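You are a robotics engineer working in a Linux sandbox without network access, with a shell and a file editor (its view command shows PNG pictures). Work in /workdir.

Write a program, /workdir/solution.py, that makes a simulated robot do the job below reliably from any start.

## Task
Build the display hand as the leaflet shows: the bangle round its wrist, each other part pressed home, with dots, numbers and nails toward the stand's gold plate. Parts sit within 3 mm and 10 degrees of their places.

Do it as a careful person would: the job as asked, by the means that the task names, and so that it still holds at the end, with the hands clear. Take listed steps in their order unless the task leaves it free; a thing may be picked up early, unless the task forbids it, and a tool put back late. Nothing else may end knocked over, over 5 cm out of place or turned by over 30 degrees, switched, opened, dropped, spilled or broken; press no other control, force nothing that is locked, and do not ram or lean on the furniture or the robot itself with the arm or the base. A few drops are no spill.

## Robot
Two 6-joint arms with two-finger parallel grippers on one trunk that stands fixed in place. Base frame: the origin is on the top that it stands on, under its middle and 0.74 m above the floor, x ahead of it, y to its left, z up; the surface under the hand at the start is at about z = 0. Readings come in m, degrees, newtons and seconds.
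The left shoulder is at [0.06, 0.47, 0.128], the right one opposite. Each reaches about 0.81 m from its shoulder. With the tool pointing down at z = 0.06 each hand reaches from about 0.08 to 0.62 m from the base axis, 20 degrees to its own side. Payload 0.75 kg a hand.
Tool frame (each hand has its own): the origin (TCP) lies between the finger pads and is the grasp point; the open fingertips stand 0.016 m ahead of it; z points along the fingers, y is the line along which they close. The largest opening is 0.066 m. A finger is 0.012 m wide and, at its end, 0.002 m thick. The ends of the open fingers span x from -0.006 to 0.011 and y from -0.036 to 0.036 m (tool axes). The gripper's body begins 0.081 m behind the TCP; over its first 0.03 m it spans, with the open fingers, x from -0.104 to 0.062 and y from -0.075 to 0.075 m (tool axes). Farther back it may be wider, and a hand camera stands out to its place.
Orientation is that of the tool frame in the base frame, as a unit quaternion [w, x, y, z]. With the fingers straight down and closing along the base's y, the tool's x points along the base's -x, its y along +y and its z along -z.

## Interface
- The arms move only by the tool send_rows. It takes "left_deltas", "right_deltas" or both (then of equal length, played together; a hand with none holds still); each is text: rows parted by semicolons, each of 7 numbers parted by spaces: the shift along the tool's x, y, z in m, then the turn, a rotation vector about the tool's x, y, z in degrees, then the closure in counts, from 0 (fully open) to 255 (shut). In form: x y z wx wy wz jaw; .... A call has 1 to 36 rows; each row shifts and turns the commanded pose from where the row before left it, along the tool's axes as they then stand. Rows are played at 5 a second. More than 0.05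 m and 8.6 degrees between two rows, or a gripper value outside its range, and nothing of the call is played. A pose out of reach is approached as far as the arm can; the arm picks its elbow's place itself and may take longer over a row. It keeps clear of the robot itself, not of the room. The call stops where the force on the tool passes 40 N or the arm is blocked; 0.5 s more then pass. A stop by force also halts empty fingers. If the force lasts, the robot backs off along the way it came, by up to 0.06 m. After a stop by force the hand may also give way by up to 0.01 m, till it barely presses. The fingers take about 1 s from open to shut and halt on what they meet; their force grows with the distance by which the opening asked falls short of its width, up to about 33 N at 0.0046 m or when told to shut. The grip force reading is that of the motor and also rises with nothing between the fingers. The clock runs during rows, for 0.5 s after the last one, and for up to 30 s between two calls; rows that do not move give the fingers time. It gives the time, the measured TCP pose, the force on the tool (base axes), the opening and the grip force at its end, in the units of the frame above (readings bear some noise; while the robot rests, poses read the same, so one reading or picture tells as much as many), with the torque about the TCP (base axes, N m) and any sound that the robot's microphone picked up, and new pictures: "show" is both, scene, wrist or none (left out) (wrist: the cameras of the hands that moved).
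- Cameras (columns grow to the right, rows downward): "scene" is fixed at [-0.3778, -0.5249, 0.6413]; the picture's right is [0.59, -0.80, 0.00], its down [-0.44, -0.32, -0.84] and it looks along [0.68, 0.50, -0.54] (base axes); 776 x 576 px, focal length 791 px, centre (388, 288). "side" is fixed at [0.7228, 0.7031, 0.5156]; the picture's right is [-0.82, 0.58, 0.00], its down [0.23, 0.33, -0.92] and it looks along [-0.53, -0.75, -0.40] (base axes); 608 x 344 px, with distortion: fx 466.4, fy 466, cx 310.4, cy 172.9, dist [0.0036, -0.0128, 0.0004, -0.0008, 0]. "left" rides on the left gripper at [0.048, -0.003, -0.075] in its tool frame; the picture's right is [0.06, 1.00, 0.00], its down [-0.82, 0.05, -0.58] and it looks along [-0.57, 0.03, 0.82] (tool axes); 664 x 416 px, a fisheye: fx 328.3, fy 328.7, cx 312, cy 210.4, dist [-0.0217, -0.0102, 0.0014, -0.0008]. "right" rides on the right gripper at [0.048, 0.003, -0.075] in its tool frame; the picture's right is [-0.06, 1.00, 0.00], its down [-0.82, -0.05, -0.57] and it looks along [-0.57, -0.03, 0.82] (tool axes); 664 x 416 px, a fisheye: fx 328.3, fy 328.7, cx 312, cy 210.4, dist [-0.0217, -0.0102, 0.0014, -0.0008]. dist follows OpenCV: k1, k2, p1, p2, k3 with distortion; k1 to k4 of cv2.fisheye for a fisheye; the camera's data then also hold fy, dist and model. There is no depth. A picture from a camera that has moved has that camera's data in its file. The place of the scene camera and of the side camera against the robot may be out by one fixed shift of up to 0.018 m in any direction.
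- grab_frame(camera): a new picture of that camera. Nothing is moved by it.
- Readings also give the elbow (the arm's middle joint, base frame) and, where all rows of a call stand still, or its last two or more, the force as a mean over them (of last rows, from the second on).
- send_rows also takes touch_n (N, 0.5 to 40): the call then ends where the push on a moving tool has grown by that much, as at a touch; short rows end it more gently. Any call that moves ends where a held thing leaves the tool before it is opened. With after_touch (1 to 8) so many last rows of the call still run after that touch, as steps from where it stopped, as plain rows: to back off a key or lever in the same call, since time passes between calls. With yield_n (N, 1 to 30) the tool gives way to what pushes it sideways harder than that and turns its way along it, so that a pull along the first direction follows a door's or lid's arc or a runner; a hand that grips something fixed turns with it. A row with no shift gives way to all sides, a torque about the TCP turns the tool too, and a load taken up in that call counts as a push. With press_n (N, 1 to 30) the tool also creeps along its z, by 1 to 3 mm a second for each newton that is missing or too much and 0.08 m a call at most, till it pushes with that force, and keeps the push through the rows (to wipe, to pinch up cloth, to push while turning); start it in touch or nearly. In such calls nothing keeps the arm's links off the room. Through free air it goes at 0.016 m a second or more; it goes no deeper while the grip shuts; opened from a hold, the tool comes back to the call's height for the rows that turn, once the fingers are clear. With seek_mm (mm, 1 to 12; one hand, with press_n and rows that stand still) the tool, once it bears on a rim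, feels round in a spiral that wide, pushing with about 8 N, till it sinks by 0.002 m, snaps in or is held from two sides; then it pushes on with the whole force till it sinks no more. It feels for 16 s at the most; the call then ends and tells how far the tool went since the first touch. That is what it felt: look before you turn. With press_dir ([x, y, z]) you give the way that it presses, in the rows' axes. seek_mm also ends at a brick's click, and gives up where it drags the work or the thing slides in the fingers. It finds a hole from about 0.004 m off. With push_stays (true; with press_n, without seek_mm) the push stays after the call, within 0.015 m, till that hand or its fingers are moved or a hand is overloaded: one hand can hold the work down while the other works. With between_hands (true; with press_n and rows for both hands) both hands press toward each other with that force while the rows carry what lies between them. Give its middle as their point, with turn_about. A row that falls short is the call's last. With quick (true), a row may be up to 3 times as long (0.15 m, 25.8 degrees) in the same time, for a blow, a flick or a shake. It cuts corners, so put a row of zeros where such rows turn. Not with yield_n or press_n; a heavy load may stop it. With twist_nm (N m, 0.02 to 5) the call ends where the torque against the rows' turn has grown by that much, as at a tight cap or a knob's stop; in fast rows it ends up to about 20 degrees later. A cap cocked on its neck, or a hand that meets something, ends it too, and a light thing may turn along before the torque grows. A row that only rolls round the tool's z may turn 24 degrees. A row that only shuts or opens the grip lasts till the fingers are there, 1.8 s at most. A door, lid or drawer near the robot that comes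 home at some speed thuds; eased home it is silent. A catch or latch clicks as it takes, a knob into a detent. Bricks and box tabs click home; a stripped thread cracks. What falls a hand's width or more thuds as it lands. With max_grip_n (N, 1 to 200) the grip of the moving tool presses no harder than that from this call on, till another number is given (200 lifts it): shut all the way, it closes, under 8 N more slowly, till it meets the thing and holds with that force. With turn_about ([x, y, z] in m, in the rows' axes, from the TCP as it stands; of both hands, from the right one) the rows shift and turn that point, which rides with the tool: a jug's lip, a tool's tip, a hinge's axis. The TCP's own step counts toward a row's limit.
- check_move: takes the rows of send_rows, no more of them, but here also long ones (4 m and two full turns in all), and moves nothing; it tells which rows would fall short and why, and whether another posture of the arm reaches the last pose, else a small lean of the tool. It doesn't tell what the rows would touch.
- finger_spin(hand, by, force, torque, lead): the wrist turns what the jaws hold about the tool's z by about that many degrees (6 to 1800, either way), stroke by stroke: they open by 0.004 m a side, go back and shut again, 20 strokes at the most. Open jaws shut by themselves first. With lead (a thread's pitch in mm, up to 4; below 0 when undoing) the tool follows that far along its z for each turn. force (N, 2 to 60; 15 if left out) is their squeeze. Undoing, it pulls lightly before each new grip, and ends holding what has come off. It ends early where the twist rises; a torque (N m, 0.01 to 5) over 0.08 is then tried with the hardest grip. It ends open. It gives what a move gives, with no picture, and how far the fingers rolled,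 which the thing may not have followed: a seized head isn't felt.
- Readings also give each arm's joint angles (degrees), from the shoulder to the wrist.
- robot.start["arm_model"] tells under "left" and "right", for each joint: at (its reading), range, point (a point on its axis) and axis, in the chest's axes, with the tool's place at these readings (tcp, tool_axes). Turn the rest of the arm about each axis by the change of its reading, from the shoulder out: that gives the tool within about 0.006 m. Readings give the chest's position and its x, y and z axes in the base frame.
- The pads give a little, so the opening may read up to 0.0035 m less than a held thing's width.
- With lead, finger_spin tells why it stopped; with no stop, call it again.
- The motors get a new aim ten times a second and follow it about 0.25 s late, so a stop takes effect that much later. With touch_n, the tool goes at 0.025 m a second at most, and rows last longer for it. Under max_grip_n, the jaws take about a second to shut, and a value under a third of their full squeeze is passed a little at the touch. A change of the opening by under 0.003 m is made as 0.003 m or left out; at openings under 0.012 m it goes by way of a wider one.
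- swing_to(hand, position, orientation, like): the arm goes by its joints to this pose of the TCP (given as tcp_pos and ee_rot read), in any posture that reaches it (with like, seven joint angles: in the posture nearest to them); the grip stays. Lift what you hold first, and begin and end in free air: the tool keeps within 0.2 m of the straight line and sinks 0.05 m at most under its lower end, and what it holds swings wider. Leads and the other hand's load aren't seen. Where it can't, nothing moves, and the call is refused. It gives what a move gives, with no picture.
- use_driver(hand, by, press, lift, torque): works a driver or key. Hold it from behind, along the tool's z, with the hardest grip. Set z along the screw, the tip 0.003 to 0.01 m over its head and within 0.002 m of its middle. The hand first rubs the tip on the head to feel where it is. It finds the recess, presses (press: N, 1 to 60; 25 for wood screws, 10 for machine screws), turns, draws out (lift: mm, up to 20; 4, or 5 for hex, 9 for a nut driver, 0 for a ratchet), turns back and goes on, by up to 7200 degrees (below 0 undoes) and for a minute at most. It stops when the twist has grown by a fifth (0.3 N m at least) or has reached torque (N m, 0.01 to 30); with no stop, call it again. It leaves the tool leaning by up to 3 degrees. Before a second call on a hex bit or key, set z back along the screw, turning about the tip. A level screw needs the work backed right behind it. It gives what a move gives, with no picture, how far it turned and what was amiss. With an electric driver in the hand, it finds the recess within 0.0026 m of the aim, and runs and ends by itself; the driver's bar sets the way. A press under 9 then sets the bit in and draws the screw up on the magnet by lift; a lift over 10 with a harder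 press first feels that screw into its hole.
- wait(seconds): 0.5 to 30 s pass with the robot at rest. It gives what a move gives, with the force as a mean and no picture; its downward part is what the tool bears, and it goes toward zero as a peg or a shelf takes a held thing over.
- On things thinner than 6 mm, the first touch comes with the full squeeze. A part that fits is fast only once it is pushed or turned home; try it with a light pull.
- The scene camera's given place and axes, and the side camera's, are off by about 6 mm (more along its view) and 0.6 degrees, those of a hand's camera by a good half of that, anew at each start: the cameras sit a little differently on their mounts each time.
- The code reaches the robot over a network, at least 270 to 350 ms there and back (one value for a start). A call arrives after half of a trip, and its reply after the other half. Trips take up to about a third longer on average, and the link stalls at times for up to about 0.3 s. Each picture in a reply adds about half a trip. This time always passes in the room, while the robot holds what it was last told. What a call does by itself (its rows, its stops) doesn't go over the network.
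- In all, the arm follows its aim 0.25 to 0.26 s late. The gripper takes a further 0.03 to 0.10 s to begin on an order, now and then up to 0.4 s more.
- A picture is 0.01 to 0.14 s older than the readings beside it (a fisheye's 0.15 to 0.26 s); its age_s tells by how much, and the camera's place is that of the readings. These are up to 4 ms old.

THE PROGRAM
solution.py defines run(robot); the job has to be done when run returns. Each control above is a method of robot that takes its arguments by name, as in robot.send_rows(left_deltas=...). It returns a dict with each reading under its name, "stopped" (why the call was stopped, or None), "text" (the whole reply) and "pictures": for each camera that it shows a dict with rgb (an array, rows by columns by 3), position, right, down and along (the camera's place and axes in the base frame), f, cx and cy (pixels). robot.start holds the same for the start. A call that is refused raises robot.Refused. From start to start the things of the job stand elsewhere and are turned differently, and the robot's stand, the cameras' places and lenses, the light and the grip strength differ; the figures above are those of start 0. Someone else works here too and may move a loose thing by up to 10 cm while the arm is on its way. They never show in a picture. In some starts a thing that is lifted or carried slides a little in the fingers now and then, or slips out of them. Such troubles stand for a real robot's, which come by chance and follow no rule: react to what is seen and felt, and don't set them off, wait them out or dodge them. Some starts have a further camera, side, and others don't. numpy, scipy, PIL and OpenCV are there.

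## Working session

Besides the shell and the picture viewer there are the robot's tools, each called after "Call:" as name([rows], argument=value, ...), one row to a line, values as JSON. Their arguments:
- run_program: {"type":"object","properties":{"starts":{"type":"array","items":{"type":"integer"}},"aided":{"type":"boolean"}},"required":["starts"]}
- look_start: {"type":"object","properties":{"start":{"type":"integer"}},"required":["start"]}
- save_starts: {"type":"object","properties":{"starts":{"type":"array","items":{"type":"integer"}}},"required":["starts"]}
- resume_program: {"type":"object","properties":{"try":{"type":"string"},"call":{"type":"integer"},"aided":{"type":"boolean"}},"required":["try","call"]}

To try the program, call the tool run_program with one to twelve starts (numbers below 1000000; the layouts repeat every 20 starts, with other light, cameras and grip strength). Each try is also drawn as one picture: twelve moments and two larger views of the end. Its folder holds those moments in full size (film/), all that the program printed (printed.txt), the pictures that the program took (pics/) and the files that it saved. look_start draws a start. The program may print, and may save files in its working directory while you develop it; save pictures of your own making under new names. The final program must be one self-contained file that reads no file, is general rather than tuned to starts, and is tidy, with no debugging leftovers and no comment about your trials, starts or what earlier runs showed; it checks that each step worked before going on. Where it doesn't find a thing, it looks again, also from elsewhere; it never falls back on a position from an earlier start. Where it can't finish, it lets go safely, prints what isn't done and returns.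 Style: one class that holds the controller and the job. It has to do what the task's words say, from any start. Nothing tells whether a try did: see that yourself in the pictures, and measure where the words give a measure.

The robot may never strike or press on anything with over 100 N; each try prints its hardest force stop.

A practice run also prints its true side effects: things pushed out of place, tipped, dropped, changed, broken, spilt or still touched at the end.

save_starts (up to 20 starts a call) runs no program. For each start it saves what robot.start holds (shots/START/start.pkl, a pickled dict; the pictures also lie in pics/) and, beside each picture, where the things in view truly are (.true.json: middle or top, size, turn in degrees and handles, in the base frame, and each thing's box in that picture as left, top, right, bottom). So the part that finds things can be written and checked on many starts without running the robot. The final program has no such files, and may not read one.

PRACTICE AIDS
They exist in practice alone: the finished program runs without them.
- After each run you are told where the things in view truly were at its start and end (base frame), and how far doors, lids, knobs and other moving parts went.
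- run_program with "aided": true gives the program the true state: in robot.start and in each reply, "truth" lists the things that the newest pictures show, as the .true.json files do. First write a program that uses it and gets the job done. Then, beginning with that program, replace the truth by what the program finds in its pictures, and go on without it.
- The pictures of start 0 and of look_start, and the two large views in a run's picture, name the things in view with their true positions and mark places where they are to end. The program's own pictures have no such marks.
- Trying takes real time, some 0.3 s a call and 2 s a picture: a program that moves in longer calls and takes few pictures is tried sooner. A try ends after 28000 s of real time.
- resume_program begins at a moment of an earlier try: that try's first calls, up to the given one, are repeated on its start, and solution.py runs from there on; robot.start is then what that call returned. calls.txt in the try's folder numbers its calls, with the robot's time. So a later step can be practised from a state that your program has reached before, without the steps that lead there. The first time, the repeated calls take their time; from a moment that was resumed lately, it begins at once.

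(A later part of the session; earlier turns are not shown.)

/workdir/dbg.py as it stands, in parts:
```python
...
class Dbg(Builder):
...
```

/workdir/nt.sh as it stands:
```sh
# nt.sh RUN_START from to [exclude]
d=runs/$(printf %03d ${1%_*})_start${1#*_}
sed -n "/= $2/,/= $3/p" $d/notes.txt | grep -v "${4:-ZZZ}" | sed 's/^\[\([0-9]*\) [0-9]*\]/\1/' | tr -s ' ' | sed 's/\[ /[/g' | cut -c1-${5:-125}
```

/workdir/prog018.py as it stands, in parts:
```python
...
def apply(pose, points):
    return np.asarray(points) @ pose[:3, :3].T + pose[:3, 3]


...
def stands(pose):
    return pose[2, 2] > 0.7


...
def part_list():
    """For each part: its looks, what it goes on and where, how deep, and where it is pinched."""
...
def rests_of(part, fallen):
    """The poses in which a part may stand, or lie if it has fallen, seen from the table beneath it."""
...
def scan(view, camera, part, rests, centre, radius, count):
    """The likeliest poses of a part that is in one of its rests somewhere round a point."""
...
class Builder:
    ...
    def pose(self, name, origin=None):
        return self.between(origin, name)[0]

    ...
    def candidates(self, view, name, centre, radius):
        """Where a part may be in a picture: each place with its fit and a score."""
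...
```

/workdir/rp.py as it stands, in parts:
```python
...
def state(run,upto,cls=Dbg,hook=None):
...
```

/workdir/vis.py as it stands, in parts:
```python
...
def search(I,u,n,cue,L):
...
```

Call:
run_program(starts=[312,313,317,318,404,509,519], aided=true)

```text
start 312: the program ran to its end; ended at 1334 s after 706 calls; force stops 0; side effects: none; picture: runs/018_start312/film.png
truly, at the start (base frame, m): hand stand middle [0.263, 0.051, 0.017], turned -16.0 degrees; jade bangle middle [0.224, 0.336, 0.01], turned -80.0 degrees; wrist piece middle [0.242, 0.237, 0.032], turned -80.0 degrees; palm piece middle [0.336, 0.307, 0.046], turned -80.0 degrees; thumb piece middle [0.33, -0.243, 0.031], turned -85.0 degrees; index finger piece middle [0.32, -0.132, 0.038], turned -85.0 degrees; middle finger piece middle [0.333, -0.28, 0.044], turned -85.0 degrees; ring finger piece middle [0.323, -0.169, 0.041], turned -85.0 degrees; little finger piece middle [0.326, -0.206, 0.033], turned -85.0 degrees; red nail tip middle [0.233, -0.177, 0.021], turned -85.0 degrees; pink nail tip middle [0.243, -0.288, 0.021], turned -85.0 degrees; gold nail tip middle [0.229, -0.14, 0.021], turned -85.0 degrees; purple nail tip middle [0.236, -0.214, 0.021], turned -85.0 degrees; teal nail tip middle [0.239, -0.251, 0.021], turned -85.0 degrees; white finger tray middle [0.276, -0.21, 0.009], turned -85.0 degrees; display hand leaflet middle [0.525, -0.175, 0.133], turned -92.0 degrees
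truly, at the end (base frame, m): hand stand middle [0.26, 0.05, 0.017], turned -12.0 degrees; jade bangle middle [0.26, 0.05, 0.024], turned 93.0 degrees; wrist piece middle [0.26, 0.051, 0.046], turned -13.0 degrees; palm piece middle [0.248, 0.053, 0.1], turned -13.0 degrees; thumb piece middle [0.205, 0.063, 0.118], turned -13.0 degrees; index finger piece middle [0.229, 0.058, 0.163], turned -13.0 degrees; middle finger piece middle [0.249, 0.053, 0.17], turned -13.0 degrees; ring finger piece middle [0.27, 0.049, 0.166], turned -14.0 degrees; little finger piece middle [0.29, 0.044, 0.158], turned -13.0 degrees; red nail tip middle [0.205, 0.063, 0.152], turned -11.0 degrees; pink nail tip middle [0.229, 0.057, 0.205], turned -15.0 degrees; gold nail tip middle [0.249, 0.053, 0.218], turned -12.0 degrees; purple nail tip middle [0.27, 0.048, 0.21], turned -16.0 degrees; teal nail tip middle [0.29, 0.043, 0.194], turned -14.0 degrees; grey hand part tray middle [0.277, 0.297, 0.006], turned -80.0 degrees; white finger tray middle [0.277, -0.21, 0.009], turned -85.0 degrees

start 313: the program ran to its end; ended at 1197 s after 615 calls; force stops 0; side effects: none; picture: runs/018_start313/film.png
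truly, at the start (base frame, m): hand stand middle [0.156, 0.001, 0.017], turned 61.0 degrees; jade bangle middle [0.176, 0.294, 0.01], turned -86.0 degrees; wrist piece middle [0.182, 0.194, 0.032], turned -86.0 degrees; palm piece middle [0.284, 0.252, 0.046], turned -86.0 degrees; thumb piece middle [0.284, -0.272, 0.031], turned -83.0 degrees; index finger piece middle [0.27, -0.162, 0.038], turned -83.0 degrees; middle finger piece middle [0.288, -0.309, 0.044], turned -83.0 degrees; ring finger piece middle [0.275, -0.199, 0.041], turned -83.0 degrees; little finger piece middle [0.279, -0.235, 0.033], turned -83.0 degrees; red nail tip middle [0.185, -0.21, 0.021], turned -83.0 degrees; pink nail tip middle [0.198, -0.32, 0.021], turned -83.0 degrees; gold nail tip middle [0.18, -0.173, 0.021], turned -83.0 degrees; purple nail tip middle [0.189, -0.247, 0.021], turned -83.0 degrees; teal nail tip middle [0.194, -0.283, 0.021], turned -83.0 degrees; display hand leaflet middle [0.477, -0.124, 0.133], turned -95.0 degrees; white finger tray middle [0.23, -0.242, 0.009], turned -83.0 degrees
truly, at the end (base frame, m): hand stand middle [0.156, 0.001, 0.017], turned 61.0 degrees; jade bangle middle [0.154, 0.001, 0.024], turned -28.0 degrees; wrist piece middle [0.155, 0.001, 0.046], turned 62.0 degrees; palm piece middle [0.15, -0.009, 0.1], turned 62.0 degrees; thumb piece middle [0.129, -0.048, 0.118], turned 58.0 degrees; index finger piece middle [0.14, -0.026, 0.163], turned 61.0 degrees; middle finger piece middle [0.15, -0.008, 0.17], turned 63.0 degrees; ring finger piece middle [0.16, 0.011, 0.166], turned 62.0 degrees; little finger piece middle [0.17, 0.029, 0.158], turned 62.0 degrees; red nail tip middle [0.129, -0.048, 0.153], turned 61.0 degrees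; pink nail tip middle [0.141, -0.027, 0.204], turned 60.0 degrees; gold nail tip middle [0.15, -0.008, 0.217], turned 61.0 degrees; purple nail tip middle [0.16, 0.01, 0.21], turned 61.0 degrees; teal nail tip middle [0.17, 0.029, 0.195], turned 63.0 degrees; white finger tray middle [0.229, -0.243, 0.009], turned -83.0 degrees; grey hand part tray middle [0.224, 0.249, 0.006], turned -86.0 degrees

start 317: the program ran to its end; ended at 1301 s after 722 calls; force stops 0; side effects: none; picture: runs/018_start317/film.png
truly, at the start (base frame, m): hand stand middle [0.315, -0.038, 0.017], turned -129.0 degrees; jade bangle middle [0.281, 0.268, 0.01], turned -90.0 degrees; wrist piece middle [0.28, 0.168, 0.032], turned -90.0 degrees; palm piece middle [0.386, 0.219, 0.046], turned -90.0 degrees; thumb piece middle [0.372, -0.333, 0.031], turned -89.0 degrees; index finger piece middle [0.37, -0.222, 0.038], turned -89.0 degrees; middle finger piece middle [0.373, -0.37, 0.044], turned -89.0 degrees; ring finger piece middle [0.371, -0.259, 0.041], turned -89.0 degrees; little finger piece middle [0.372, -0.296, 0.033], turned -89.0 degrees; red nail tip middle [0.28, -0.26, 0.021], turned -89.0 degrees; pink nail tip middle [0.282, -0.371, 0.021], turned -89.0 degrees; gold nail tip middle [0.28, -0.223, 0.021], turned -89.0 degrees; purple nail tip middle [0.281, -0.297, 0.021], turned -89.0 degrees; teal nail tip middle [0.282, -0.334, 0.021], turned -89.0 degrees; white finger tray middle [0.322, -0.297, 0.009], turned -89.0 degrees; grey hand part tray middle [0.326, 0.22, 0.006], turned -90.0 degrees
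truly, at the end (base frame, m): hand stand middle [0.315, -0.038, 0.017], turned -129.0 degrees; jade bangle middle [0.317, -0.038, 0.024], turned 138.0 degrees; wrist piece middle [0.316, -0.039, 0.046], turned -130.0 degrees; palm piece middle [0.324, -0.03, 0.1], turned -131.0 degrees; thumb piece middle [0.352, 0.004, 0.118], turned -130.0 degrees; index finger piece middle [0.336, -0.015, 0.163], turned -128.0 degrees; middle finger piece middle [0.323, -0.031, 0.17], turned -131.0 degrees; ring finger piece middle [0.309, -0.047, 0.166], turned -132.0 degrees; little finger piece middle [0.295, -0.063, 0.158], turned -131.0 degrees; red nail tip middle [0.352, 0.004, 0.153], turned -132.0 degrees; pink nail tip middle [0.336, -0.015, 0.204], turned -131.0 degrees; gold nail tip middle [0.322, -0.032, 0.217], turned -132.0 degrees; purple nail tip middle [0.308, -0.047, 0.21], turned -135.0 degrees; teal nail tip middle [0.295, -0.063, 0.194], turned -129.0 degrees; white finger tray middle [0.323, -0.297, 0.009], turned -89.0 degrees; grey hand part tray middle [0.326, 0.22, 0.006], turned -90.0 degrees
wrist: it slipped out of the jaws

start 318: the program ran to its end; ended at 1671 s after 634 calls; force stops 0; side effects: none; picture: runs/018_start318/film.png
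truly, at the start (base frame, m): hand stand middle [0.224, -0.014, 0.017], turned 172.0 degrees; jade bangle middle [0.21, 0.291, 0.01], turned -78.0 degrees; wrist piece middle [0.23, 0.193, 0.032], turned -78.0 degrees; palm piece middle [0.323, 0.265, 0.046], turned -78.0 degrees; thumb piece middle [0.33, -0.292, 0.031], turned -87.0 degrees; index finger piece middle [0.324, -0.181, 0.038], turned -87.0 degrees; middle finger piece middle [0.332, -0.329, 0.044], turned -87.0 degrees; ring finger piece middle [0.326, -0.218, 0.041], turned -87.0 degrees; little finger piece middle [0.328, -0.255, 0.033], turned -87.0 degrees; red nail tip middle [0.236, -0.223, 0.021], turned -87.0 degrees; pink nail tip middle [0.242, -0.334, 0.021], turned -87.0 degrees; gold nail tip middle [0.234, -0.186, 0.021], turned -87.0 degrees; purple nail tip middle [0.238, -0.26, 0.021], turned -87.0 degrees; teal nail tip middle [0.24, -0.297, 0.021], turned -87.0 degrees; display hand leaflet middle [0.538, -0.114, 0.133], turned -88.0 degrees; white finger tray middle [0.278, -0.258, 0.009], turned -87.0 degrees
truly, at the end (base frame, m): hand stand middle [0.224, -0.014, 0.017], turned 172.0 degrees; jade bangle middle [0.224, -0.016, 0.024], turned 97.0 degrees; wrist piece middle [0.224, -0.015, 0.046], turned 173.0 degrees; palm piece middle [0.261, 0.195, 0.023], turned -22.0 degrees; thumb piece middle [0.33, -0.292, 0.031], turned -87.0 degrees; index finger piece middle [0.324, -0.181, 0.038], turned -87.0 degrees; middle finger piece middle [0.332, -0.329, 0.044], turned -87.0 degrees; ring finger piece middle [0.326, -0.218, 0.041], turned -87.0 degrees; little finger piece middle [0.328, -0.255, 0.033], turned -87.0 degrees; red nail tip middle [0.236, -0.223, 0.021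], turned -87.0 degrees; pink nail tip middle [0.242, -0.334, 0.021], turned -87.0 degrees; gold nail tip middle [0.234, -0.186, 0.021], turned -87.0 degrees; purple nail tip middle [0.238, -0.26, 0.021], turned -87.0 degrees; teal nail tip middle [0.24, -0.297, 0.021], turned -87.0 degrees; grey hand part tray middle [0.264, 0.253, 0.006], turned -78.0 degrees; white finger tray middle [0.278, -0.258, 0.009], turned -87.0 degrees
palm: it slipped out of the jaws
palm: it is nowhere to be seen
palm: it is nowhere to be seen
palm: it is nowhere to be seen
palm: it is nowhere to be seen
palm: it is nowhere to be seen
palm: it is nowhere to be seen
palm: it is nowhere to be seen
palm: it is nowhere to be seen
palm: it is nowhere to be seen
palm: it is nowhere to be seen
palm: it is nowhere to be seen
Not fitted: palm, thumb, little, index, ring, middle, thumb nail, little nail, index nail, ring nail, middle nail

start 404: the program ran to its end; ended at 1875 s after 757 calls; force stops 0; side effects: none; picture: runs/018_start404/film.png
truly, at the start (base frame, m): hand stand middle [0.285, 0.019, 0.017], turned 87.0 degrees; jade bangle middle [0.28, 0.364, 0.01], turned -86.0 degrees; wrist piece middle [0.288, 0.264, 0.032], turned -86.0 degrees; palm piece middle [0.389, 0.324, 0.046], turned -86.0 degrees; thumb piece middle [0.385, -0.242, 0.031], turned -90.0 degrees; index finger piece middle [0.384, -0.131, 0.038], turned -90.0 degrees; middle finger piece middle [0.385, -0.279, 0.044], turned -90.0 degrees; ring finger piece middle [0.385, -0.168, 0.041], turned -90.0 degrees; little finger piece middle [0.385, -0.205, 0.033], turned -90.0 degrees; red nail tip middle [0.294, -0.168, 0.021], turned -90.0 degrees; pink nail tip middle [0.295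, -0.279, 0.021], turned -90.0 degrees; gold nail tip middle [0.294, -0.131, 0.021], turned -90.0 degrees; purple nail tip middle [0.294, -0.205, 0.021], turned -90.0 degrees; teal nail tip middle [0.295, -0.242, 0.021], turned -90.0 degrees; grey hand part tray middle [0.329, 0.32, 0.006], turned -86.0 degrees; white finger tray middle [0.335, -0.205, 0.009], turned -90.0 degrees
truly, at the end (base frame, m): hand stand middle [0.285, 0.02, 0.017], turned 87.0 degrees; jade bangle middle [0.284, 0.021, 0.024], turned 180.0 degrees; wrist piece middle [0.284, 0.02, 0.046], turned 87.0 degrees; palm piece middle [0.283, 0.008, 0.1], turned 87.0 degrees; thumb piece middle [0.281, -0.036, 0.118], turned 87.0 degrees; index finger piece middle [0.282, -0.012, 0.163], turned 89.0 degrees; middle finger piece middle [0.283, 0.009, 0.17], turned 87.0 degrees; ring finger piece middle [0.284, 0.03, 0.166], turned 87.0 degrees; little finger piece middle [0.285, 0.051, 0.158], turned 88.0 degrees; red nail tip middle [0.282, -0.036, 0.152], turned 88.0 degrees; pink nail tip middle [0.283, -0.012, 0.204], turned 90.0 degrees; gold nail tip middle [0.275, -0.116, 0.012], turned -112.0 degrees; purple nail tip middle [0.284, 0.029, 0.21], turned 89.0 degrees; teal nail tip middle [0.286, 0.05, 0.195], turned 87.0 degrees; grey hand part tray middle [0.328, 0.32, 0.006], turned -86.0 degrees; white finger tray middle [0.338, -0.202, 0.009], turned -90.0 degrees
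middle nail: no grasp reaches both the part and its seat
middle nail: no grasp reaches both the part and its seat
middle nail: no grasp reaches both the part and its seat
middle nail: no grasp reaches both the part and its seat
middle nail: no grasp reaches both the part and its seat
middle nail: no grasp reaches both the part and its seat
middle nail: no grasp reaches both the part and its seat
middle nail: no grasp reaches both the part and its seat
Not fitted: middle nail

start 509: the program ran to its end; ended at 1241 s after 628 calls; force stops 0; side effects: none; picture: runs/018_start509/film.png
truly, at the start (base frame, m): hand stand middle [0.288, 0.046, 0.017], turned 129.0 degrees; jade bangle middle [0.278, 0.365, 0.01], turned -100.0 degrees; wrist piece middle [0.261, 0.266, 0.032], turned -100.0 degrees; palm piece middle [0.373, 0.299, 0.046], turned -100.0 degrees; thumb piece middle [0.368, -0.229, 0.031], turned -85.0 degrees; index finger piece middle [0.359, -0.119, 0.038], turned -85.0 degrees; middle finger piece middle [0.371, -0.266, 0.044], turned -85.0 degrees; ring finger piece middle [0.362, -0.156, 0.041], turned -85.0 degrees; little finger piece middle [0.365, -0.192, 0.033], turned -85.0 degrees; red nail tip middle [0.272, -0.163, 0.021], turned -85.0 degrees; pink nail tip middle [0.281, -0.274, 0.021], turned -85.0 degrees; gold nail tip middle [0.268, -0.127, 0.021], turned -85.0 degrees; purple nail tip middle [0.275, -0.2, 0.021], turned -85.0 degrees; teal nail tip middle [0.278, -0.237, 0.021], turned -85.0 degrees; white finger tray middle [0.315, -0.197, 0.009], turned -85.0 degrees; display hand leaflet middle [0.587, -0.081, 0.133], turned -102.0 degrees
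truly, at the end (base frame, m): hand stand middle [0.287, 0.045, 0.017], turned 130.0 degrees; jade bangle middle [0.287, 0.044, 0.024], turned 120.0 degrees; wrist piece middle [0.286, 0.044, 0.046], turned 131.0 degrees; palm piece middle [0.294, 0.035, 0.1], turned 130.0 degrees; thumb piece middle [0.323, 0.002, 0.118], turned 130.0 degrees; index finger piece middle [0.307, 0.02, 0.163], turned 130.0 degrees; middle finger piece middle [0.293, 0.036, 0.17], turned 131.0 degrees; ring finger piece middle [0.28, 0.052, 0.166], turned 131.0 degrees; little finger piece middle [0.266, 0.068, 0.158], turned 130.0 degrees; red nail tip middle [0.323, 0.002, 0.152], turned 133.0 degrees; pink nail tip middle [0.307, 0.021, 0.204], turned 130.0 degrees; gold nail tip middle [0.294, 0.037, 0.217], turned 130.0 degrees; purple nail tip middle [0.28, 0.053, 0.21], turned 133.0 degrees; teal nail tip middle [0.266, 0.069, 0.194], turned 131.0 degrees; grey hand part tray middle [0.314, 0.31, 0.006], turned -100.0 degrees; white finger tray middle [0.315, -0.197, 0.009], turned -85.0 degrees

start 519: the program ran to its end; ended at 1091 s after 587 calls; force stops 0; side effects: none; picture: runs/018_start519/film.png
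truly, at the start (base frame, m): hand stand middle [0.238, 0.015, 0.017], turned -145.0 degrees; jade bangle middle [0.229, 0.317, 0.01], turned -98.0 degrees; wrist piece middle [0.215, 0.218, 0.032], turned -98.0 degrees; palm piece middle [0.326, 0.255, 0.046], turned -98.0 degrees; thumb piece middle [0.313, -0.288, 0.031], turned -89.0 degrees; index finger piece middle [0.31, -0.177, 0.038], turned -89.0 degrees; middle finger piece middle [0.313, -0.325, 0.044], turned -89.0 degrees; ring finger piece middle [0.311, -0.214, 0.041], turned -89.0 degrees; little finger piece middle [0.312, -0.251, 0.033], turned -89.0 degrees; red nail tip middle [0.221, -0.216, 0.021], turned -89.0 degrees; pink nail tip middle [0.223, -0.327, 0.021], turned -89.0 degrees; gold nail tip middle [0.22, -0.179, 0.021], turned -89.0 degrees; purple nail tip middle [0.221, -0.253, 0.021], turned -89.0 degrees; teal nail tip middle [0.222, -0.29, 0.021], turned -89.0 degrees; display hand leaflet middle [0.49, -0.225, 0.133], turned -92.0 degrees; white finger tray middle [0.262, -0.252, 0.009], turned -89.0 degrees
truly, at the end (base frame, m): hand stand middle [0.239, 0.014, 0.017], turned -145.0 degrees; jade bangle middle [0.24, 0.014, 0.024], turned 28.0 degrees; wrist piece middle [0.239, 0.013, 0.046], turned -145.0 degrees; palm piece middle [0.249, 0.02, 0.1], turned -144.0 degrees; thumb piece middle [0.284, 0.046, 0.118], turned -145.0 degrees; index finger piece middle [0.265, 0.032, 0.163], turned -144.0 degrees; middle finger piece middle [0.248, 0.02, 0.17], turned -143.0 degrees; ring finger piece middle [0.231, 0.007, 0.166], turned -144.0 degrees; little finger piece middle [0.214, -0.005, 0.158], turned -146.0 degrees; red nail tip middle [0.284, 0.047, 0.152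], turned -145.0 degrees; pink nail tip middle [0.264, 0.032, 0.204], turned -145.0 degrees; gold nail tip middle [0.247, 0.02, 0.217], turned -146.0 degrees; purple nail tip middle [0.23, 0.007, 0.21], turned -144.0 degrees; teal nail tip middle [0.213, -0.005, 0.194], turned -146.0 degrees; white finger tray middle [0.263, -0.252, 0.009], turned -89.0 degrees; grey hand part tray middle [0.266, 0.264, 0.006], turned -98.0 degrees
```

```bash
cd /workdir && head -1 runs/018_start318/notes.txt; sh nt.sh 18_318 'palm 0' 'palm 1' miss; echo; sh nt.sh 18_317 'wrist 0' 'bangle 0' 'miss\|look\|push' 150;  echo; sh nt.sh 18_404 'middle nail 0' 'middle nail 5' 'miss\|look\|push' 130
```

```text
[0 0] /workdir/runs/018_start318
127 ===== palm 0
127 plan palm cost 1.03 risk 0.0 0.0 left at [2. 0. 85.] z [0. 0. -1.] y [0. 1. 0.] q [71.3 31.5 59.8 0.8 88.1 -116.4]
[130] look sta 0.99/18/0.8 pal 0.72/451/0.4
135 at [-0.6 0.2 -0.5 0.4 -0.3 -0.2] q [39.1 3.3 113.3 1.1 63.4 -39.1]
136 gripped 23.0 want 24.0 F [2. -0.6 3. ] [-0.7 0.1 -0.4 0.4 -0.3 -0.2]
[138] look pal 0.68/428/2.1
139 ! stopped in row 7 (left hand): the held thing left the tool; the commanded pose is now the None F [-0.3 -0.3 -0.2] w 0.0
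139 TROUBLE palm it slipped out of the jaws
139 ===== palm 1

0 ===== wrist 0
6 vantage left [230. 0. 0.] 0.34 22 -60 0
7 scores ['sta'] [[55, 78]]
9 vantage left [319.3 -37.5 20. ] 0.22 42 -63 0
10 scores ['sta'] [[90]]
10 marks ['stand'] 5.8 -0.0
12 vantage left [270. 250. 0.] 0.34 22 -35 0
13 scores ['wri', 'ban', 'pal'] [[61, 0, 0], [0, 96, 0], [0, 0, 77]]
15 vantage left [288.8 168.6 23.9] 0.22 42 10 0
16 scores ['wri'] [[86]]
16 marks ['wrist'] 0.5 3.2
18 vantage left [288.5 269.4 24.9] 0.22 42 14 0
19 scores ['ban'] [[93]]
21 vantage left [393.6 208.8 23.4] 0.22 42 9 0
22 scores ['pal'] [[86]]
22 plan wrist cost 2.40 risk 0.0 0.0 left at [0.6 0. 58.6] z [0.1 0. -1. ] y [0. 1. 0.] q [60.7 48.9 42.1 5.6 89. -69.7]
30 at [0.3 -0.8 -0.1 0.2 0.1 0.2] q [50.9 8.9 111.8 4.7 57.3 -43.3]
31 gripped 11.0 want 12.3 F [0.3 -1.2 1.7] [0.2 -1. 0.2 0.2 0.2 0.2]
32 ! stopped in row 6 (left hand): the held thing left the tool; the commanded pose is now the None F [0. -0.2 -0.3] w 0.0
32 TROUBLE wrist it slipped out of the jaws
32 ===== wrist 1
38 vantage left [288.5 168.3 0. ] 0.34 22 -43 0
40 scores ['wri'] [[]]
42 vantage left [330. 180. 0.] 0.34 22 -38 0
43 scores ['wri'] [[]]
45 vantage left [150. 180. 0.] 0.34 22 -57 0
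46 scores ['wri'] [[74]]
48 vantage left [288.6 168.1 23.4] 0.22 42 10 0
49 scores ['wri'] [[58]]
51 vantage left [288.6 168.1 23.4] 0.22 42 60 0
52 scores ['wri'] [[82]]
52 marks ['wrist'] 0.5 0.5
54 vantage left [288.6 168.1 23.4] 0.22 42 -40 0
55 scores ['wri'] [[87]]
55 marks ['wrist'] 0.5 2.5
55 plan wrist cost 2.58 risk 0.0 0.0 left at [-0.7 0. 58.6] z [0.2 0. -1. ] y [0. 1. 0.] q [58.6 46.7 46.9 11.3 85. -72.6]
63 at [-0.1 0.3 0.4 0. 0. 0.3] q [48.7 6.6 115.9 10.4 51.4 -48.5]
64 gripped 11.0 want 12.3 F [0.8 -1.8 2.7] [0. -0.2 0.7 0.1 0.1 0.3]
69 held [-0.7 0.1 -0.2 0. 0.9 -0.1] 
69 TRUTH est [-1.7 0.8 28.7 -0.2 0.5 -0. ] true [-0.5 1.2 29. -1. ] tilt 0 0 estyaw-true 0.4 -0.6
69 way [array([0., 0., 4.])]
74 held [-0.8 0.1 -0.1 0. 1. -0.2] 
74 TRUTH est [-0.6 0.1 30.8 0.1 -0.1 -0.2] true [0.1 0.5 30. -1. ] tilt 1 0 estyaw-true 0.2 -0.6
80 TRUTH est [-0.1 -0.1 21.8 0.3 -0.3 -0. ] true [0.8 -0.3 21. -1. ] tilt 1 0 estyaw-true 0.4 -0.6
85 sunk [-0.6 0.6 14.5 0.9 -0.4 -0.1] F [5.6 -9.2 5.4]
86 TRUTH est [-0.6 0.6 14.5 0.9 -0.4 -0.1] true [0.1 0.5 13. -1. ] tilt 2 0 estyaw-true 0.3 -0.6
93 held [-0.9 0. 0.1 -0. 1. -0.2] 
93 TRUTH est [-0.7 0.2 31. 0.1 0.2 -0.1] true [0.1 0.5 30. -1. ] tilt 1 0 estyaw-true 0.3 -0.6
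93 way [array([0., 0., 4.])]
98 held [-0.9 -0. 0.1 -0. 1. -0.2] 
98 TRUTH est [-2.5 1.7 32.7 0.4 -0.1 0. ] true [-1.9 1.4 32. -1. ] tilt 1 0 estyaw-true 0.4 -0.6
107 TRUTH est [-0.2 0.9 25.2 0.5 -0.6 -0.1] true [0.9 1.1 24. -1. ] tilt 2 0 estyaw-true 0.3 -0.6
113 sunk [-0.4 0.5 14.3 0.9 -0.9 0.2] F [4.7 -5.3 8.1]
114 TRUTH est [-0.4 0.5 14.3 0.9 -0.9 0.2] true [0.1 0.5 13. 0. ] tilt 1 0 estyaw-true -0.4 -0.6
131 TRUTH est [-0.6 0.5 2.3 -0.3 -2.1 0.2] true [-1.3 0.6 1. 0. ] tilt 3 0 estyaw-true -0.4 -0.6
134 seated wrist [-0.8 0.1 2.2 -0.1 0.6 -0.2] False
142 at [0.1 -0.7 -0.6 -0. -0.2 0.3] q [61.6 46.4 43.2 3.3 88.2 -39.5]
149 ! snap F [1.3 -3.8 12.7] w 0.0
151 ===== bangle 0

585 ===== middle nail 0
585 plan RELAY [5.1 5.1 5.2 5.3]
585 plan middle nail cost 1.76 risk 0.0 0.0 right TO [294.5 -130. 3.8] up 1.00 at [-0.5 -1.9 19.5] z [-0. -0. -1.] y [1. -0.3 0. ]
593 at [-0.1 -1. -0.4 0.2 0.1 -0.1] q [55.8 20.2 103.1 -0.1 56.2 -109.5]
594 gripped 14.2 want 14.9 F [-0.2 -0.9 4. ] [-0.4 0.1 0.7 -0.2 -0.2 -0.2]
596 way [array([-3.8, -6.6, 14.3]), array([0., 0., 12.])]
608 down [1.6 -0. 6.8 0.2 -0.5 -0.1] F [-1.8 -2.4 17. ]
610 ===== middle nail 1
614 vantage right [295.6 -128.9 0. ] 0.34 22 45 0
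616 scores ['mid'] [[]]
618 vantage right [330. -180. 0.] 0.34 22 38 0
619 scores ['mid'] [[93]]
621 vantage right [307. -144.3 30.7] 0.22 42 -8 0
622 scores ['mid'] [[55, 56]]
624 vantage right [307. -144.3 30.7] 0.22 42 42 0
625 scores ['mid'] [[88, 49]]
625 plan RELAY [9.1 9.4 9.1 9.8]
625 plan middle nail cost 5.50 risk 0.0 0.0 right TO [294.6 -129.9 5.3] up 0.98 at [3.1 10.6 15.2] z [-0.2 -0.7 -0.7] y [-1. 0.3 0
636 at [1.3 -0.3 -0.6 0.1 0.7 -0.3] q [33.3 28.2 100. 39.9 71.5 -134.3]
637 gripped 14.2 want 14.9 F [1.5 0. 2.4] [1.2 -0.5 -0.8 0.2 0.5 -0.1]
639 way [array([0., 0., 4.])]
652 down [-1.9 -2.1 4.9 -0.6 0.8 -0.3] F [-1.9 -3.4 12.4]
654 ===== middle nail 2
658 vantage right [296.7 -126.9 0. ] 0.34 22 46 0
660 scores ['mid'] [[]]
662 vantage right [330. -180. 0.] 0.34 22 38 0
663 scores ['mid'] [[78]]
665 vantage right [293.3 -123.2 29.6] 0.22 42 -8 0
666 scores ['mid'] [[90]]
666 plan RELAY [5.4 5.5 5.5 5.3]
666 plan middle nail cost 3.14 risk 0.0 0.0 right TO [294.6 -129.9 14.2] up 0.17 at [-5.4 12. 8.3] z [0.4 -0.9 -0.2] y [-0.9 -0.4 
675 at [0.1 0.6 -0.5 -0.1 -0.3 0.2] q [52.6 19. 104.6 8.3 52.8 127.3]
676 gripped 14.2 want 14.9 F [0.6 0.9 5. ] [-0.1 0.4 -0.3 -0.1 -0.5 0.1]
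678 way [array([0., 0., 4.])]
692 down [-0.9 -0.8 -1.4 0.1 -0.1 -0.3] F [-1.9 -0.7 14.8]
694 ===== middle nail 3
698 vantage right [295.7 -128.7 0. ] 0.34 22 45 0
700 scores ['mid'] [[88]]
702 vantage right [297.3 -128.1 30.1] 0.22 42 -8 0
703 scores ['mid'] [[93]]
703 plan RELAY [11.1 7.8 8.1 8.1]
703 plan middle nail cost 4.22 risk 0.0 0.0 right TO [294.6 -129.9 5.3] up 0.98 at [-4.8 9.9 15.2] z [0.3 -0.7 -0.7] y [-0.9 -0.4 
712 at [0.2 0.8 0.2 0.1 -0.2 -0.4] q [74.9 17.8 118.5 -56.2 49. 111.7]
713 gripped 14.6 want 14.9 F [-0.9 0.9 1.9] [0.4 0.7 0.8 0.1 -0.2 -0.3]
715 way [array([0., 0., 4.])]
727 down [-1.3 -0.2 6.6 -0.5 0.3 0.2] F [-2.6 -3.5 12.8]
729 ===== middle nail 4
733 vantage right [295.3 -128.5 0. ] 0.34 22 46 0
735 scores ['mid'] [[]]
737 vantage right [330. -180. 0.] 0.34 22 38 0
738 scores ['mid'] [[92]]
740 vantage right [291.6 -120.5 30.3] 0.22 42 -7 0
741 scores ['mid'] [[88]]
741 TROUBLE middle nail no grasp reaches both the part and its seat
741 ===== middle nail 5
```

```bash
cd /workdir && cat om.py | head -20; python3 om.py 18_404:625,741 18_318:138,147; ls runs/018_start318/o*.jpg | sed -n 20,30p
```

```text
import sys,glob; from mont import *
# om.py 14_200:207,209 14_219:213 [box=..] [raw]
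box=[170,0,470,260]; ims=[]; raw='raw' in sys.argv
for s in sys.argv[1:]:
    if s.startswith('box='): box=[int(v) for v in s[4:].split(',')]
for s in sys.argv[1:]:
    if ':' not in s: continue
    a,ns=s.split(':'); a=a.split('_'); d=f'runs/{int(a[0]):03d}_start{a[1]}'
    for n in ns.split(','):
        im=cv2.imread(f'{d}/o{int(n):03d}.jpg')[2*box[1]:2*box[3],2*box[0]:2*box[2]]
        k=420/im.shape[1]; ims.append(lab(cv2.resize(im,None,fx=k,fy=k,interpolation=cv2.INTER_CUBIC),n))
grid(ims,3 if len(ims)>4 else len(ims),'v/m.png')
runs/018_start318/o138.jpg
runs/018_start318/o147.jpg
runs/018_start318/o150.jpg
runs/018_start318/o153.jpg
runs/018_start318/o156.jpg
runs/018_start318/o159.jpg
runs/018_start318/o162.jpg
runs/018_start318/o165.jpg
runs/018_start318/o170.jpg
runs/018_start318/o173.jpg
runs/018_start318/o176.jpg
```

```bash
cd /workdir && python3 om.py 18_404:625,741 18_318:138,147,150,153 box=120,0,540,300
```

```text
(no output)
```

View /workdir/v/m.png

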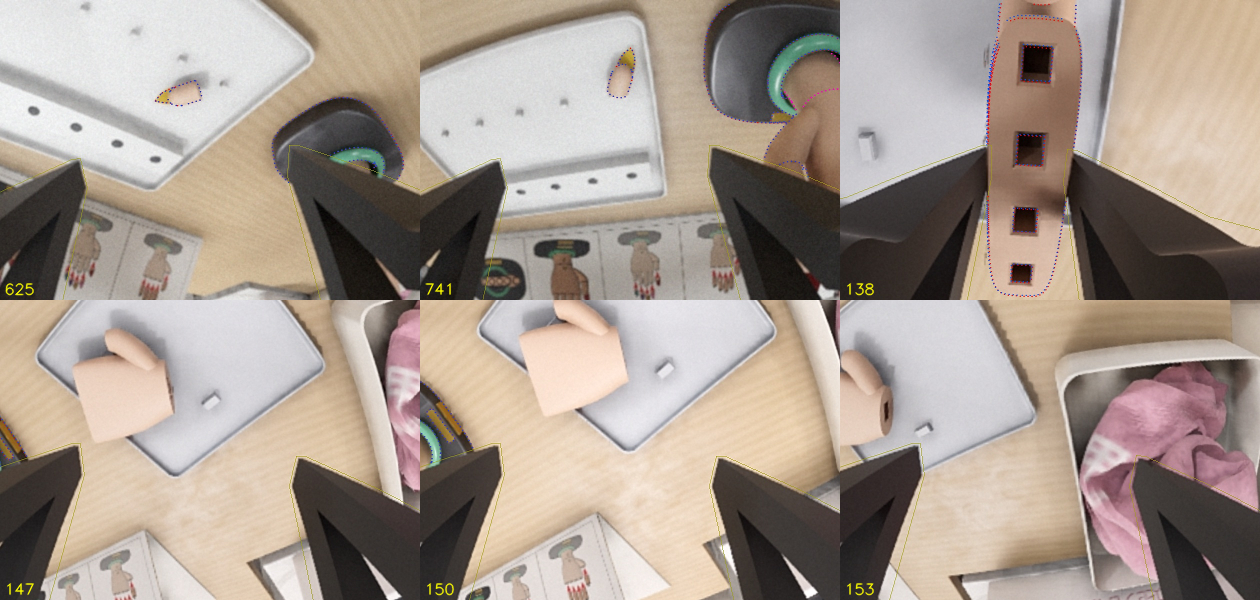

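```bash
cd /workdir && python3 om.py 18_317:40,43,49 18_404:616,660,622 box=120,0,540,300; cat rp.py | head -30
```

```text
# rebuilds the program's state at a call of a logged try: b=state('15_305',70,prog_module)
import sys,pickle,io,contextlib
from dbg import *
class Stop(BaseException): pass
def state(run,upto,cls=Dbg,hook=None):
    a=run.split('_'); L=pickle.load(open(f'runs/{int(a[0]):03d}_start{a[1]}/log.pkl','rb'))
    class Rp:
        class Refused(Exception): pass
        start=L[0][2]; i=0
        def __getattr__(s,k):
            def f(**a):
                s.i+=1
                if s.i>upto: raise Stop
                assert L[s.i][0]==k,(s.i,k,L[s.i][0]); return L[s.i][2]
            return f
    b=cls(Rp(),save=False,out=io.StringIO())
    with contextlib.redirect_stdout(io.StringIO()):
        try: b.build()
        except Stop: pass
    return b,L
```

View /workdir/v/m.png

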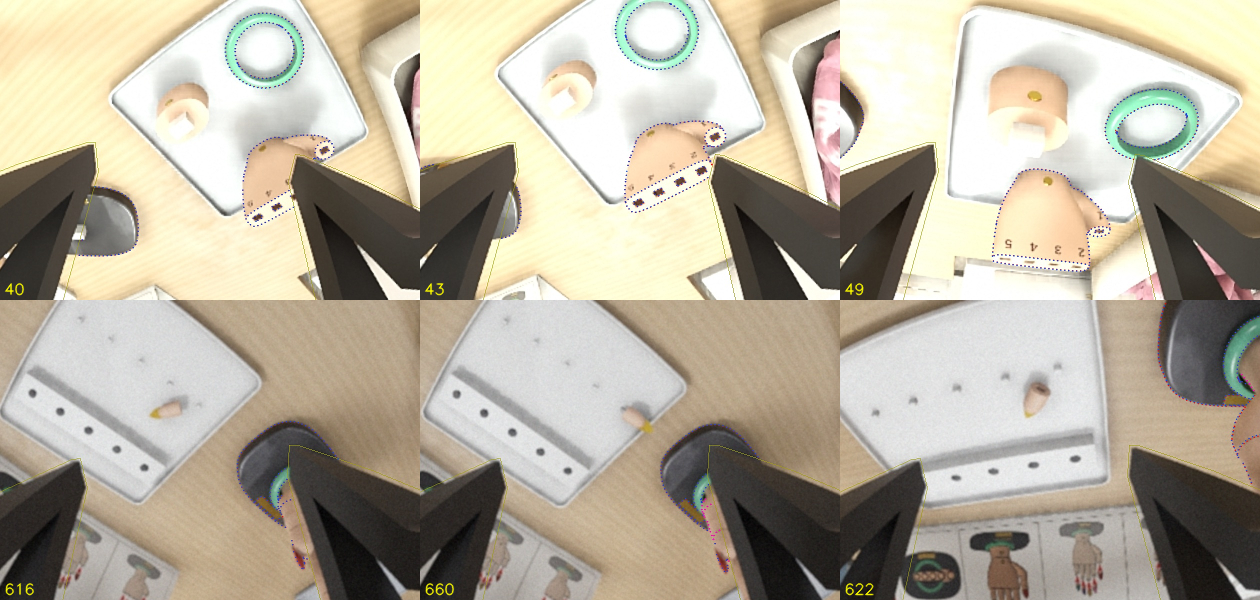

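```bash
cd /workdir && cat > snap.py <<'EOF'
# snap.py RUN_START: replays a try and pickles the state at every discover() of a strayed part
from rp import *
import copy
class S(Dbg):
    def discover(s,view,names,centre,radius):
        if set(names)&set(s.strayed):
            d={k:v for k,v in vars(s).items() if k not in('robot','out','shot')}
            pickle.dump((d,view,names,centre,radius,copy.deepcopy(s.robot.T)),open(f'v/s_{sys.argv[1]}_{len(s.robot.log)-1}.pkl','wb'))
        return Dbg.discover(s,view,names,centre,radius)
class Q(Builder):
    def note(s,*a): print(*a)
    def dbg_fit(s,*a): pass
def load(f):
    d,*rest=pickle.load(open(f,'rb')); b=Q.__new__(Q); vars(b).update(d); b.parts=part_list(); return [b]+rest
if __name__=='__main__': state(sys.argv[1],int(sys.argv[2]),S)
EOF
(timeout 570 python3 snap.py 18_404 742 &  timeout 200 python3 snap.py 18_317 56; timeout 350 python3 snap.py 18_318 180; wait); ls v/s_*
```

```text
v/s_18_317_40.pkl
v/s_18_317_43.pkl
v/s_18_317_46.pkl
v/s_18_317_49.pkl
v/s_18_317_52.pkl
v/s_18_317_55.pkl
v/s_18_318_147.pkl
v/s_18_318_150.pkl
v/s_18_318_153.pkl
v/s_18_318_156.pkl
v/s_18_318_159.pkl
v/s_18_318_162.pkl
v/s_18_318_165.pkl
v/s_18_318_173.pkl
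v/s_18_318_176.pkl
v/s_18_318_179.pkl
v/s_18_404_616.pkl
v/s_18_404_619.pkl
v/s_18_404_622.pkl
v/s_18_404_625.pkl
v/s_18_404_660.pkl
v/s_18_404_663.pkl
v/s_18_404_666.pkl
v/s_18_404_700.pkl
v/s_18_404_703.pkl
v/s_18_404_735.pkl
v/s_18_404_738.pkl
v/s_18_404_741.pkl
```

```bash
cd /workdir && cat > t51.py <<'EOF'
from snap import *
for f in sys.argv[1:]:
    b,view,names,centre,radius,T=load(f'v/s_{f}.pkl'); n=names[0]; part=b.parts[n]; cam=b.pose(view.camera); t=time.time()
    ps=scan(view,cam,part,rests_of(part,True),centre,radius,7)
    print(f,'truth',np.array(T[n]['centre'])/MM,'scan %.0fs'%(time.time()-t),' '.join('%s%s'%((apply(p,(0,0,0.015))[:2]/MM).round().astype(int),'S' if stands(p) else 'L') for p in ps))
    print('   ',[('%s%s %.2f/%.2f'%((o.pose[:3,3]/MM).round().astype(int),'S' if stands(o.pose) else 'L',o.fit.quality,o.score)) for o in b.candidates(view,n,centre,radius)])
EOF
python3 t51.py 18_317_40 18_317_43 18_317_49 18_404_616 18_404_622 18_404_660 18_404_735
```

```text
18_317_40 truth [280. 169.  32.] scan 3s [393 206]L [398 201]L [411 179]L [401 198]L [411 184]S [395 206]S [284 268]S
    []
18_317_43 truth [280. 169.  32.] scan 3s [404 240]L [393 215]L [402 226]L [410 242]L [287 262]L [397 210]L [404 228]S
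    []
18_317_49 truth [280. 169.  32.] scan 2s [286 169]S [286 167]L [403 232]L [281 160]L [392 202]L [390 203]L [284 168]L
    ['[288 169   4]S 0.65/0.58', '[280 169  12]L 0.57/0.57']
18_404_616 truth [ 321. -155.   12.] scan 11s [332  20]L [332  29]L [332  23]L [335  21]L [334  24]L [330  13]S [336  28]L
    []
18_404_622 truth [ 321. -155.   12.] scan 4s [ 223 -205]L [ 321 -154]L [ 311 -148]S [ 324 -151]L [ 326 -154]L [ 219 -184]S [ 220 -206]L
    ['[ 221 -188    8]L 0.71/0.55', '[ 309 -145   10]L 0.92/0.57', '[ 314 -148    4]S 0.65/0.49', '[ 308 -145   11]L 0.88/0.53', '[ 308 -145   10]L 0.91/0.57', '[ 224 -184    8]L 0.66/0.35']
18_404_660 truth [ 292. -111.   16.] scan 11s [331  20]L [331  17]S [334  31]L [335  22]L [335  26]L [336  25]L [340  29]L
    []
18_404_735 truth [ 275. -116.   12.] scan 11s [331  20]L [331  17]S [334  31]L [332  20]L [336  24]L [335  20]L [340  25]L
    []
```

```bash
cd /workdir && cat > sm.py <<'EOF'
# sm.py RUN : per part: plan cost, pecks, pushes, tamps, relays, troubles
import re,glob,sys
for d in sorted(glob.glob('runs/%s_*'%sys.argv[1])):
    out={};cur=None
    for l in open(d+'/notes.txt'):
        m=re.search(r'===== (.*) (\d+)',l)
        if m: cur=m.group(1); cur=cur[:3]+'N'*('nail' in cur); out.setdefault(cur,'')
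        if cur is None: continue
        m=re.search(r'plan .* cost (\S+) risk \S+ \S+ (\w)\w* (TO)?',l)
        if m: out[cur]+='%.0f%s'%(float(m.group(1)),m.group(2))+'>'*bool(m.group(3))
        if ' sunk ' in l: out[cur]+='.'
        if ' at [' in l and 'plan' not in l and 'bangle at' not in l and '.' in out[cur].split('!')[-1]: out[cur]+='T'
        if 'TROUBLE' in l: out[cur]+='!'
        if ' slid ' in l: out[cur]+='s'
        if 'ASKEW' in l: out[cur]+='a'
    print(d.split('start')[1],' '.join(k+':'+v[:26] for k,v in out.items() if v))
EOF
python3 sm.py 018; sh nt.sh 18_519 'thumb nail 0' 'little nail 0' 'miss\|look\|push\|TRUTH\|way\|held' 110
```

```text
312 wri:1l. ban:2l.TTT pal:1l. thu:4r.. lit:3r. ind:2r.. rin:2r.. mid:6r. thuN:6r. litN:9r. indN:8r. rinN:9r. midN:8r.
313 wri:1l. ban:4l.TT pal:1l. thu:1r. lit:1r. ind:1r. rin:1r. mid:1r. thuN:2r. litN:3r. indN:3r. rinN:2r. midN:2r.
317 wri:2l!3l..T ban:5l.TTT pal:5l. thu:1r. lit:1r. ind:1r. rin:1r. mid:1r. thuN:6r. litN:2r. indN:4r. rinN:2r. midN:3r.
318 wri:1l. ban:4l.T pal:1l!!!!!!!!!!!!
404 wri:1l. ban:3l.TTT pal:1l. thu:1r. lit:2r. ind:1r. rin:2r. mid:1r. thuN:2rs. litN:5r. indN:3r. rinN:5r. midN:2r>6r>3r>4r>!!!!!!!!
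509 wri:1l. ban:2l. pal:1l.. thu:2r. lit:4r.. ind:2r. rin:3r. mid:4r. thuN:3r. litN:11r. indN:5r. rinN:10r. midN:8r.
519 wri:1l. ban:5l. pal:1l. thu:2r. lit:1r.. ind:1r. rin:1r. mid:1r. thuN:8r. litN:2r. indN:5r. rinN:3r. midN:4r.
404 ===== thumb nail 0
404 plan thumb nail cost 7.67 risk 0.0 0.0 right at [0.7 -0. 19.6] z [-0.2 0. -1. ] y [-0. -1. 0.] q [67.2 36.
412 at [-0.3 -0.3 0.5 -0.2 -0.1 -0.2] q [50.7 -1.6 136.2 17.1 36.6 -42.7]
413 gripped 16.8 want 16.8 F [0.6 1.2 3.7] [-0.3 -0.6 0.8 -0.1 -0.2 0. ]
432 sunk [0.1 0.4 5.3 -0.1 1.3 0. ] F [3.3 8.7 7. ]
436 ! snap F [0.3 -0.9 6.7] w 16.8
440 seated thumb nail [0. 0. -0. -0. -0. -0.1] True
440 ===== little nail 0
```

```bash
cd /workdir && for d in runs/018_*; do echo -n "${d#*start} "; grep 'bangle at' $d/notes.txt | sed 's/.*at \[ *//' | awk '{printf "[%s %s %s] ",$1,$2,$3}'; echo; done; sh nt.sh 18_317 'wrist 1' 'bangle 0' 'look\|TRUTH\|way\|held\|vantage\|scores' 110 | tail -n +6
```

```text
312 [0.2 -2.8 -0.2] [-0.9 -1.4 0.5] [-0.4 -1.4 0.8] 
313 [-0.6 2. -0.6] [-0.2 1.5 -1.1] [-0.2 1. -1.] 
317 [-2. -0.5 0.] [-2.5 -0. -0.2] [-2.2 0.5 -0.1] 
318 [1.8 -0.3 -0.4] [0.9 0.8 0.4] 
404 [1.8 -0.5 0.4] [2.1 -0.5 -0.7] [1.9 -0.5 -0.2] 
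509 [-0.9 -0.7 -0.1] 
519 [0.4 -1.2 0.3] 
63 at [-0.1 0.3 0.4 0. 0. 0.3] q [48.7 6.6 115.9 10.4 51.4 -48.5]
64 gripped 11.0 want 12.3 F [0.8 -1.8 2.7] [0. -0.2 0.7 0.1 0.1 0.3]
74 miss wrist [-0.5 -0.4 -8.8] [0.1 0. 0.2]
75 miss wrist [0.2 -1.5 -1.6] [-0. 0.1 0.1]
76 miss wrist [-0.8 0.7 -3.6] [0.5 0.2 0. ]
77 miss wrist [-0.7 -1. 0.3] [0.2 0.1 -0.1]
78 miss wrist [0.9 0.5 -1.1] [0.4 0.2 0. ]
79 miss wrist [0.1 -0.1 0.2] [0.4 0. 0. ]
85 sunk [-0.6 0.6 14.5 0.9 -0.4 -0.1] F [5.6 -9.2 5.4]
87 push [-0.6 0.8 14.5 1.1 -0.4 -0.1] F [2.4 -4.8 7.2] w 11.0 4.5 off 0.4
98 miss wrist [-3. -0.8 -10.7] [0.3 0.2 -0. ]
99 miss wrist [-0.9 -0.6 -4.8] [0.5 -0.1 0.3]
100 miss wrist [1. -0.2 0.4] [0.4 -0.2 0.4]
101 miss wrist [-0.1 -0.9 0.9] [0.4 -0.2 0.3]
102 miss wrist [-0.5 0.7 0.2] [0.9 0.1 0.2]
103 miss wrist [0.4 -0.5 0. ] [0.5 -0.2 0.3]
104 miss wrist [-0.5 0.9 -3.4] [1. -0. 0.2]
105 miss wrist [0.5 -1.4 3.9] [0.4 -0.3 0. ]
113 sunk [-0.4 0.5 14.3 0.9 -0.9 0.2] F [4.7 -5.3 8.1]
115 push [-1. 0.1 11.5 1.2 -0.6 -0.2] F [-3. 3.5 -0.2] w 11.0 4.5 off 0.8
116 push [-1.5 -0.4 7.5 1.2 -0.1 -0.3] F [1. -3. 3.2] w 11.0 9.0 off 1.2
117 push [-2.5 -0.3 2.2 0.9 0.4 -0.5] F [-3.9 5. 4.6] w 11.0 13.5 off 1.5
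118 push [-2.5 -0.4 2. 0.7 0.5 -0.6] F [-5.6 7.8 5. ] w 11.0 13.5 off 1.3
119 push [-2.5 0. 1.2 0.9 0.3 -0.4] F [2.9 -4.3 10.3] w 11.0 13.5 off 1.4
120 push [-2.4 0.1 1.3 0.7 0.1 -0.1] F [-2. 2.1 8.1] w 11.0 13.5 off 1.4
121 push [-2.3 0.1 1.4 0.7 -0. -0.2] F [-4.1 6.1 7.2] w 11.0 13.5 off 1.4
122 push [-1.9 0.5 1.3 0.9 -0.4 0. ] F [2.6 -3.3 12.8] w 11.0 13.5 off 1.3
123 push [-1.6 0.5 1.4 0.8 -1. 0. ] F [3.8 -3.4 12.2] w 11.0 13.5 off 1.4
124 push [-1.5 0.5 1.4 0.8 -1. 0. ] F [-0.6 2.4 9.5] w 11.0 13.5 off 1.4
125 push [-1.5 0.5 1.5 0.7 -1.2 0.1] F [-2.2 7.9 7.8] w 11.0 13.5 off 1.6
126 push [-1.4 0.5 1.5 0.7 -1.3 0.1] F [-1.4 4.4 6.2] w 11.0 13.5 off 1.5
127 push [-0.8 0.3 1.5 0.4 -2. 0.1] F [-5.9 11.7 4.9] w 11.0 13.5 off 1.5
128 push [-0.8 0.2 1.5 0.4 -2. 0.1] F [-2.1 7.3 5.5] w 11.0 13.5 off 1.6
129 push [-0.7 0.4 1.5 0.1 -2.4 0.2] F [-5.6 12.8 4.9] w 11.0 13.5 off 1.8
134 seated wrist [-0.8 0.1 2.2 -0.1 0.6 -0.2] False
139 miss left jaws [-0.8 -0.1 -3.2] [0.2 0. 0.3]
140 miss left jaws [-0.1 -0.3 -0.6] [0.2 0. 0.3]
142 at [0.1 -0.7 -0.6 -0. -0.2 0.3] q [61.6 46.4 43.2 3.3 88.2 -39.5]
146 push [-0.7 -0. 2. -0.1 0.5 -0.3] F [0.9 -2.1 3.9] w 0.0 4.5 off 0.1
147 push [-0.7 -0. 2. -0.1 0.5 -0.3] F [2.7 -4.6 8.9] w 0.0 9.0 off 0.4
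148 push [-0.7 -0. 2. -0.1 0.5 -0.3] F [-1.5 1.4 10.4] w 0.0 13.5 off 1.2
149 ! snap F [1.3 -3.8 12.7] w 0.0
149 push [-0.7 -0. 2. -0.1 0.5 -0.3] F [1.3 -3.8 12.7] w 0.0 18.0 off 1.2
151 ===== bangle 0
```

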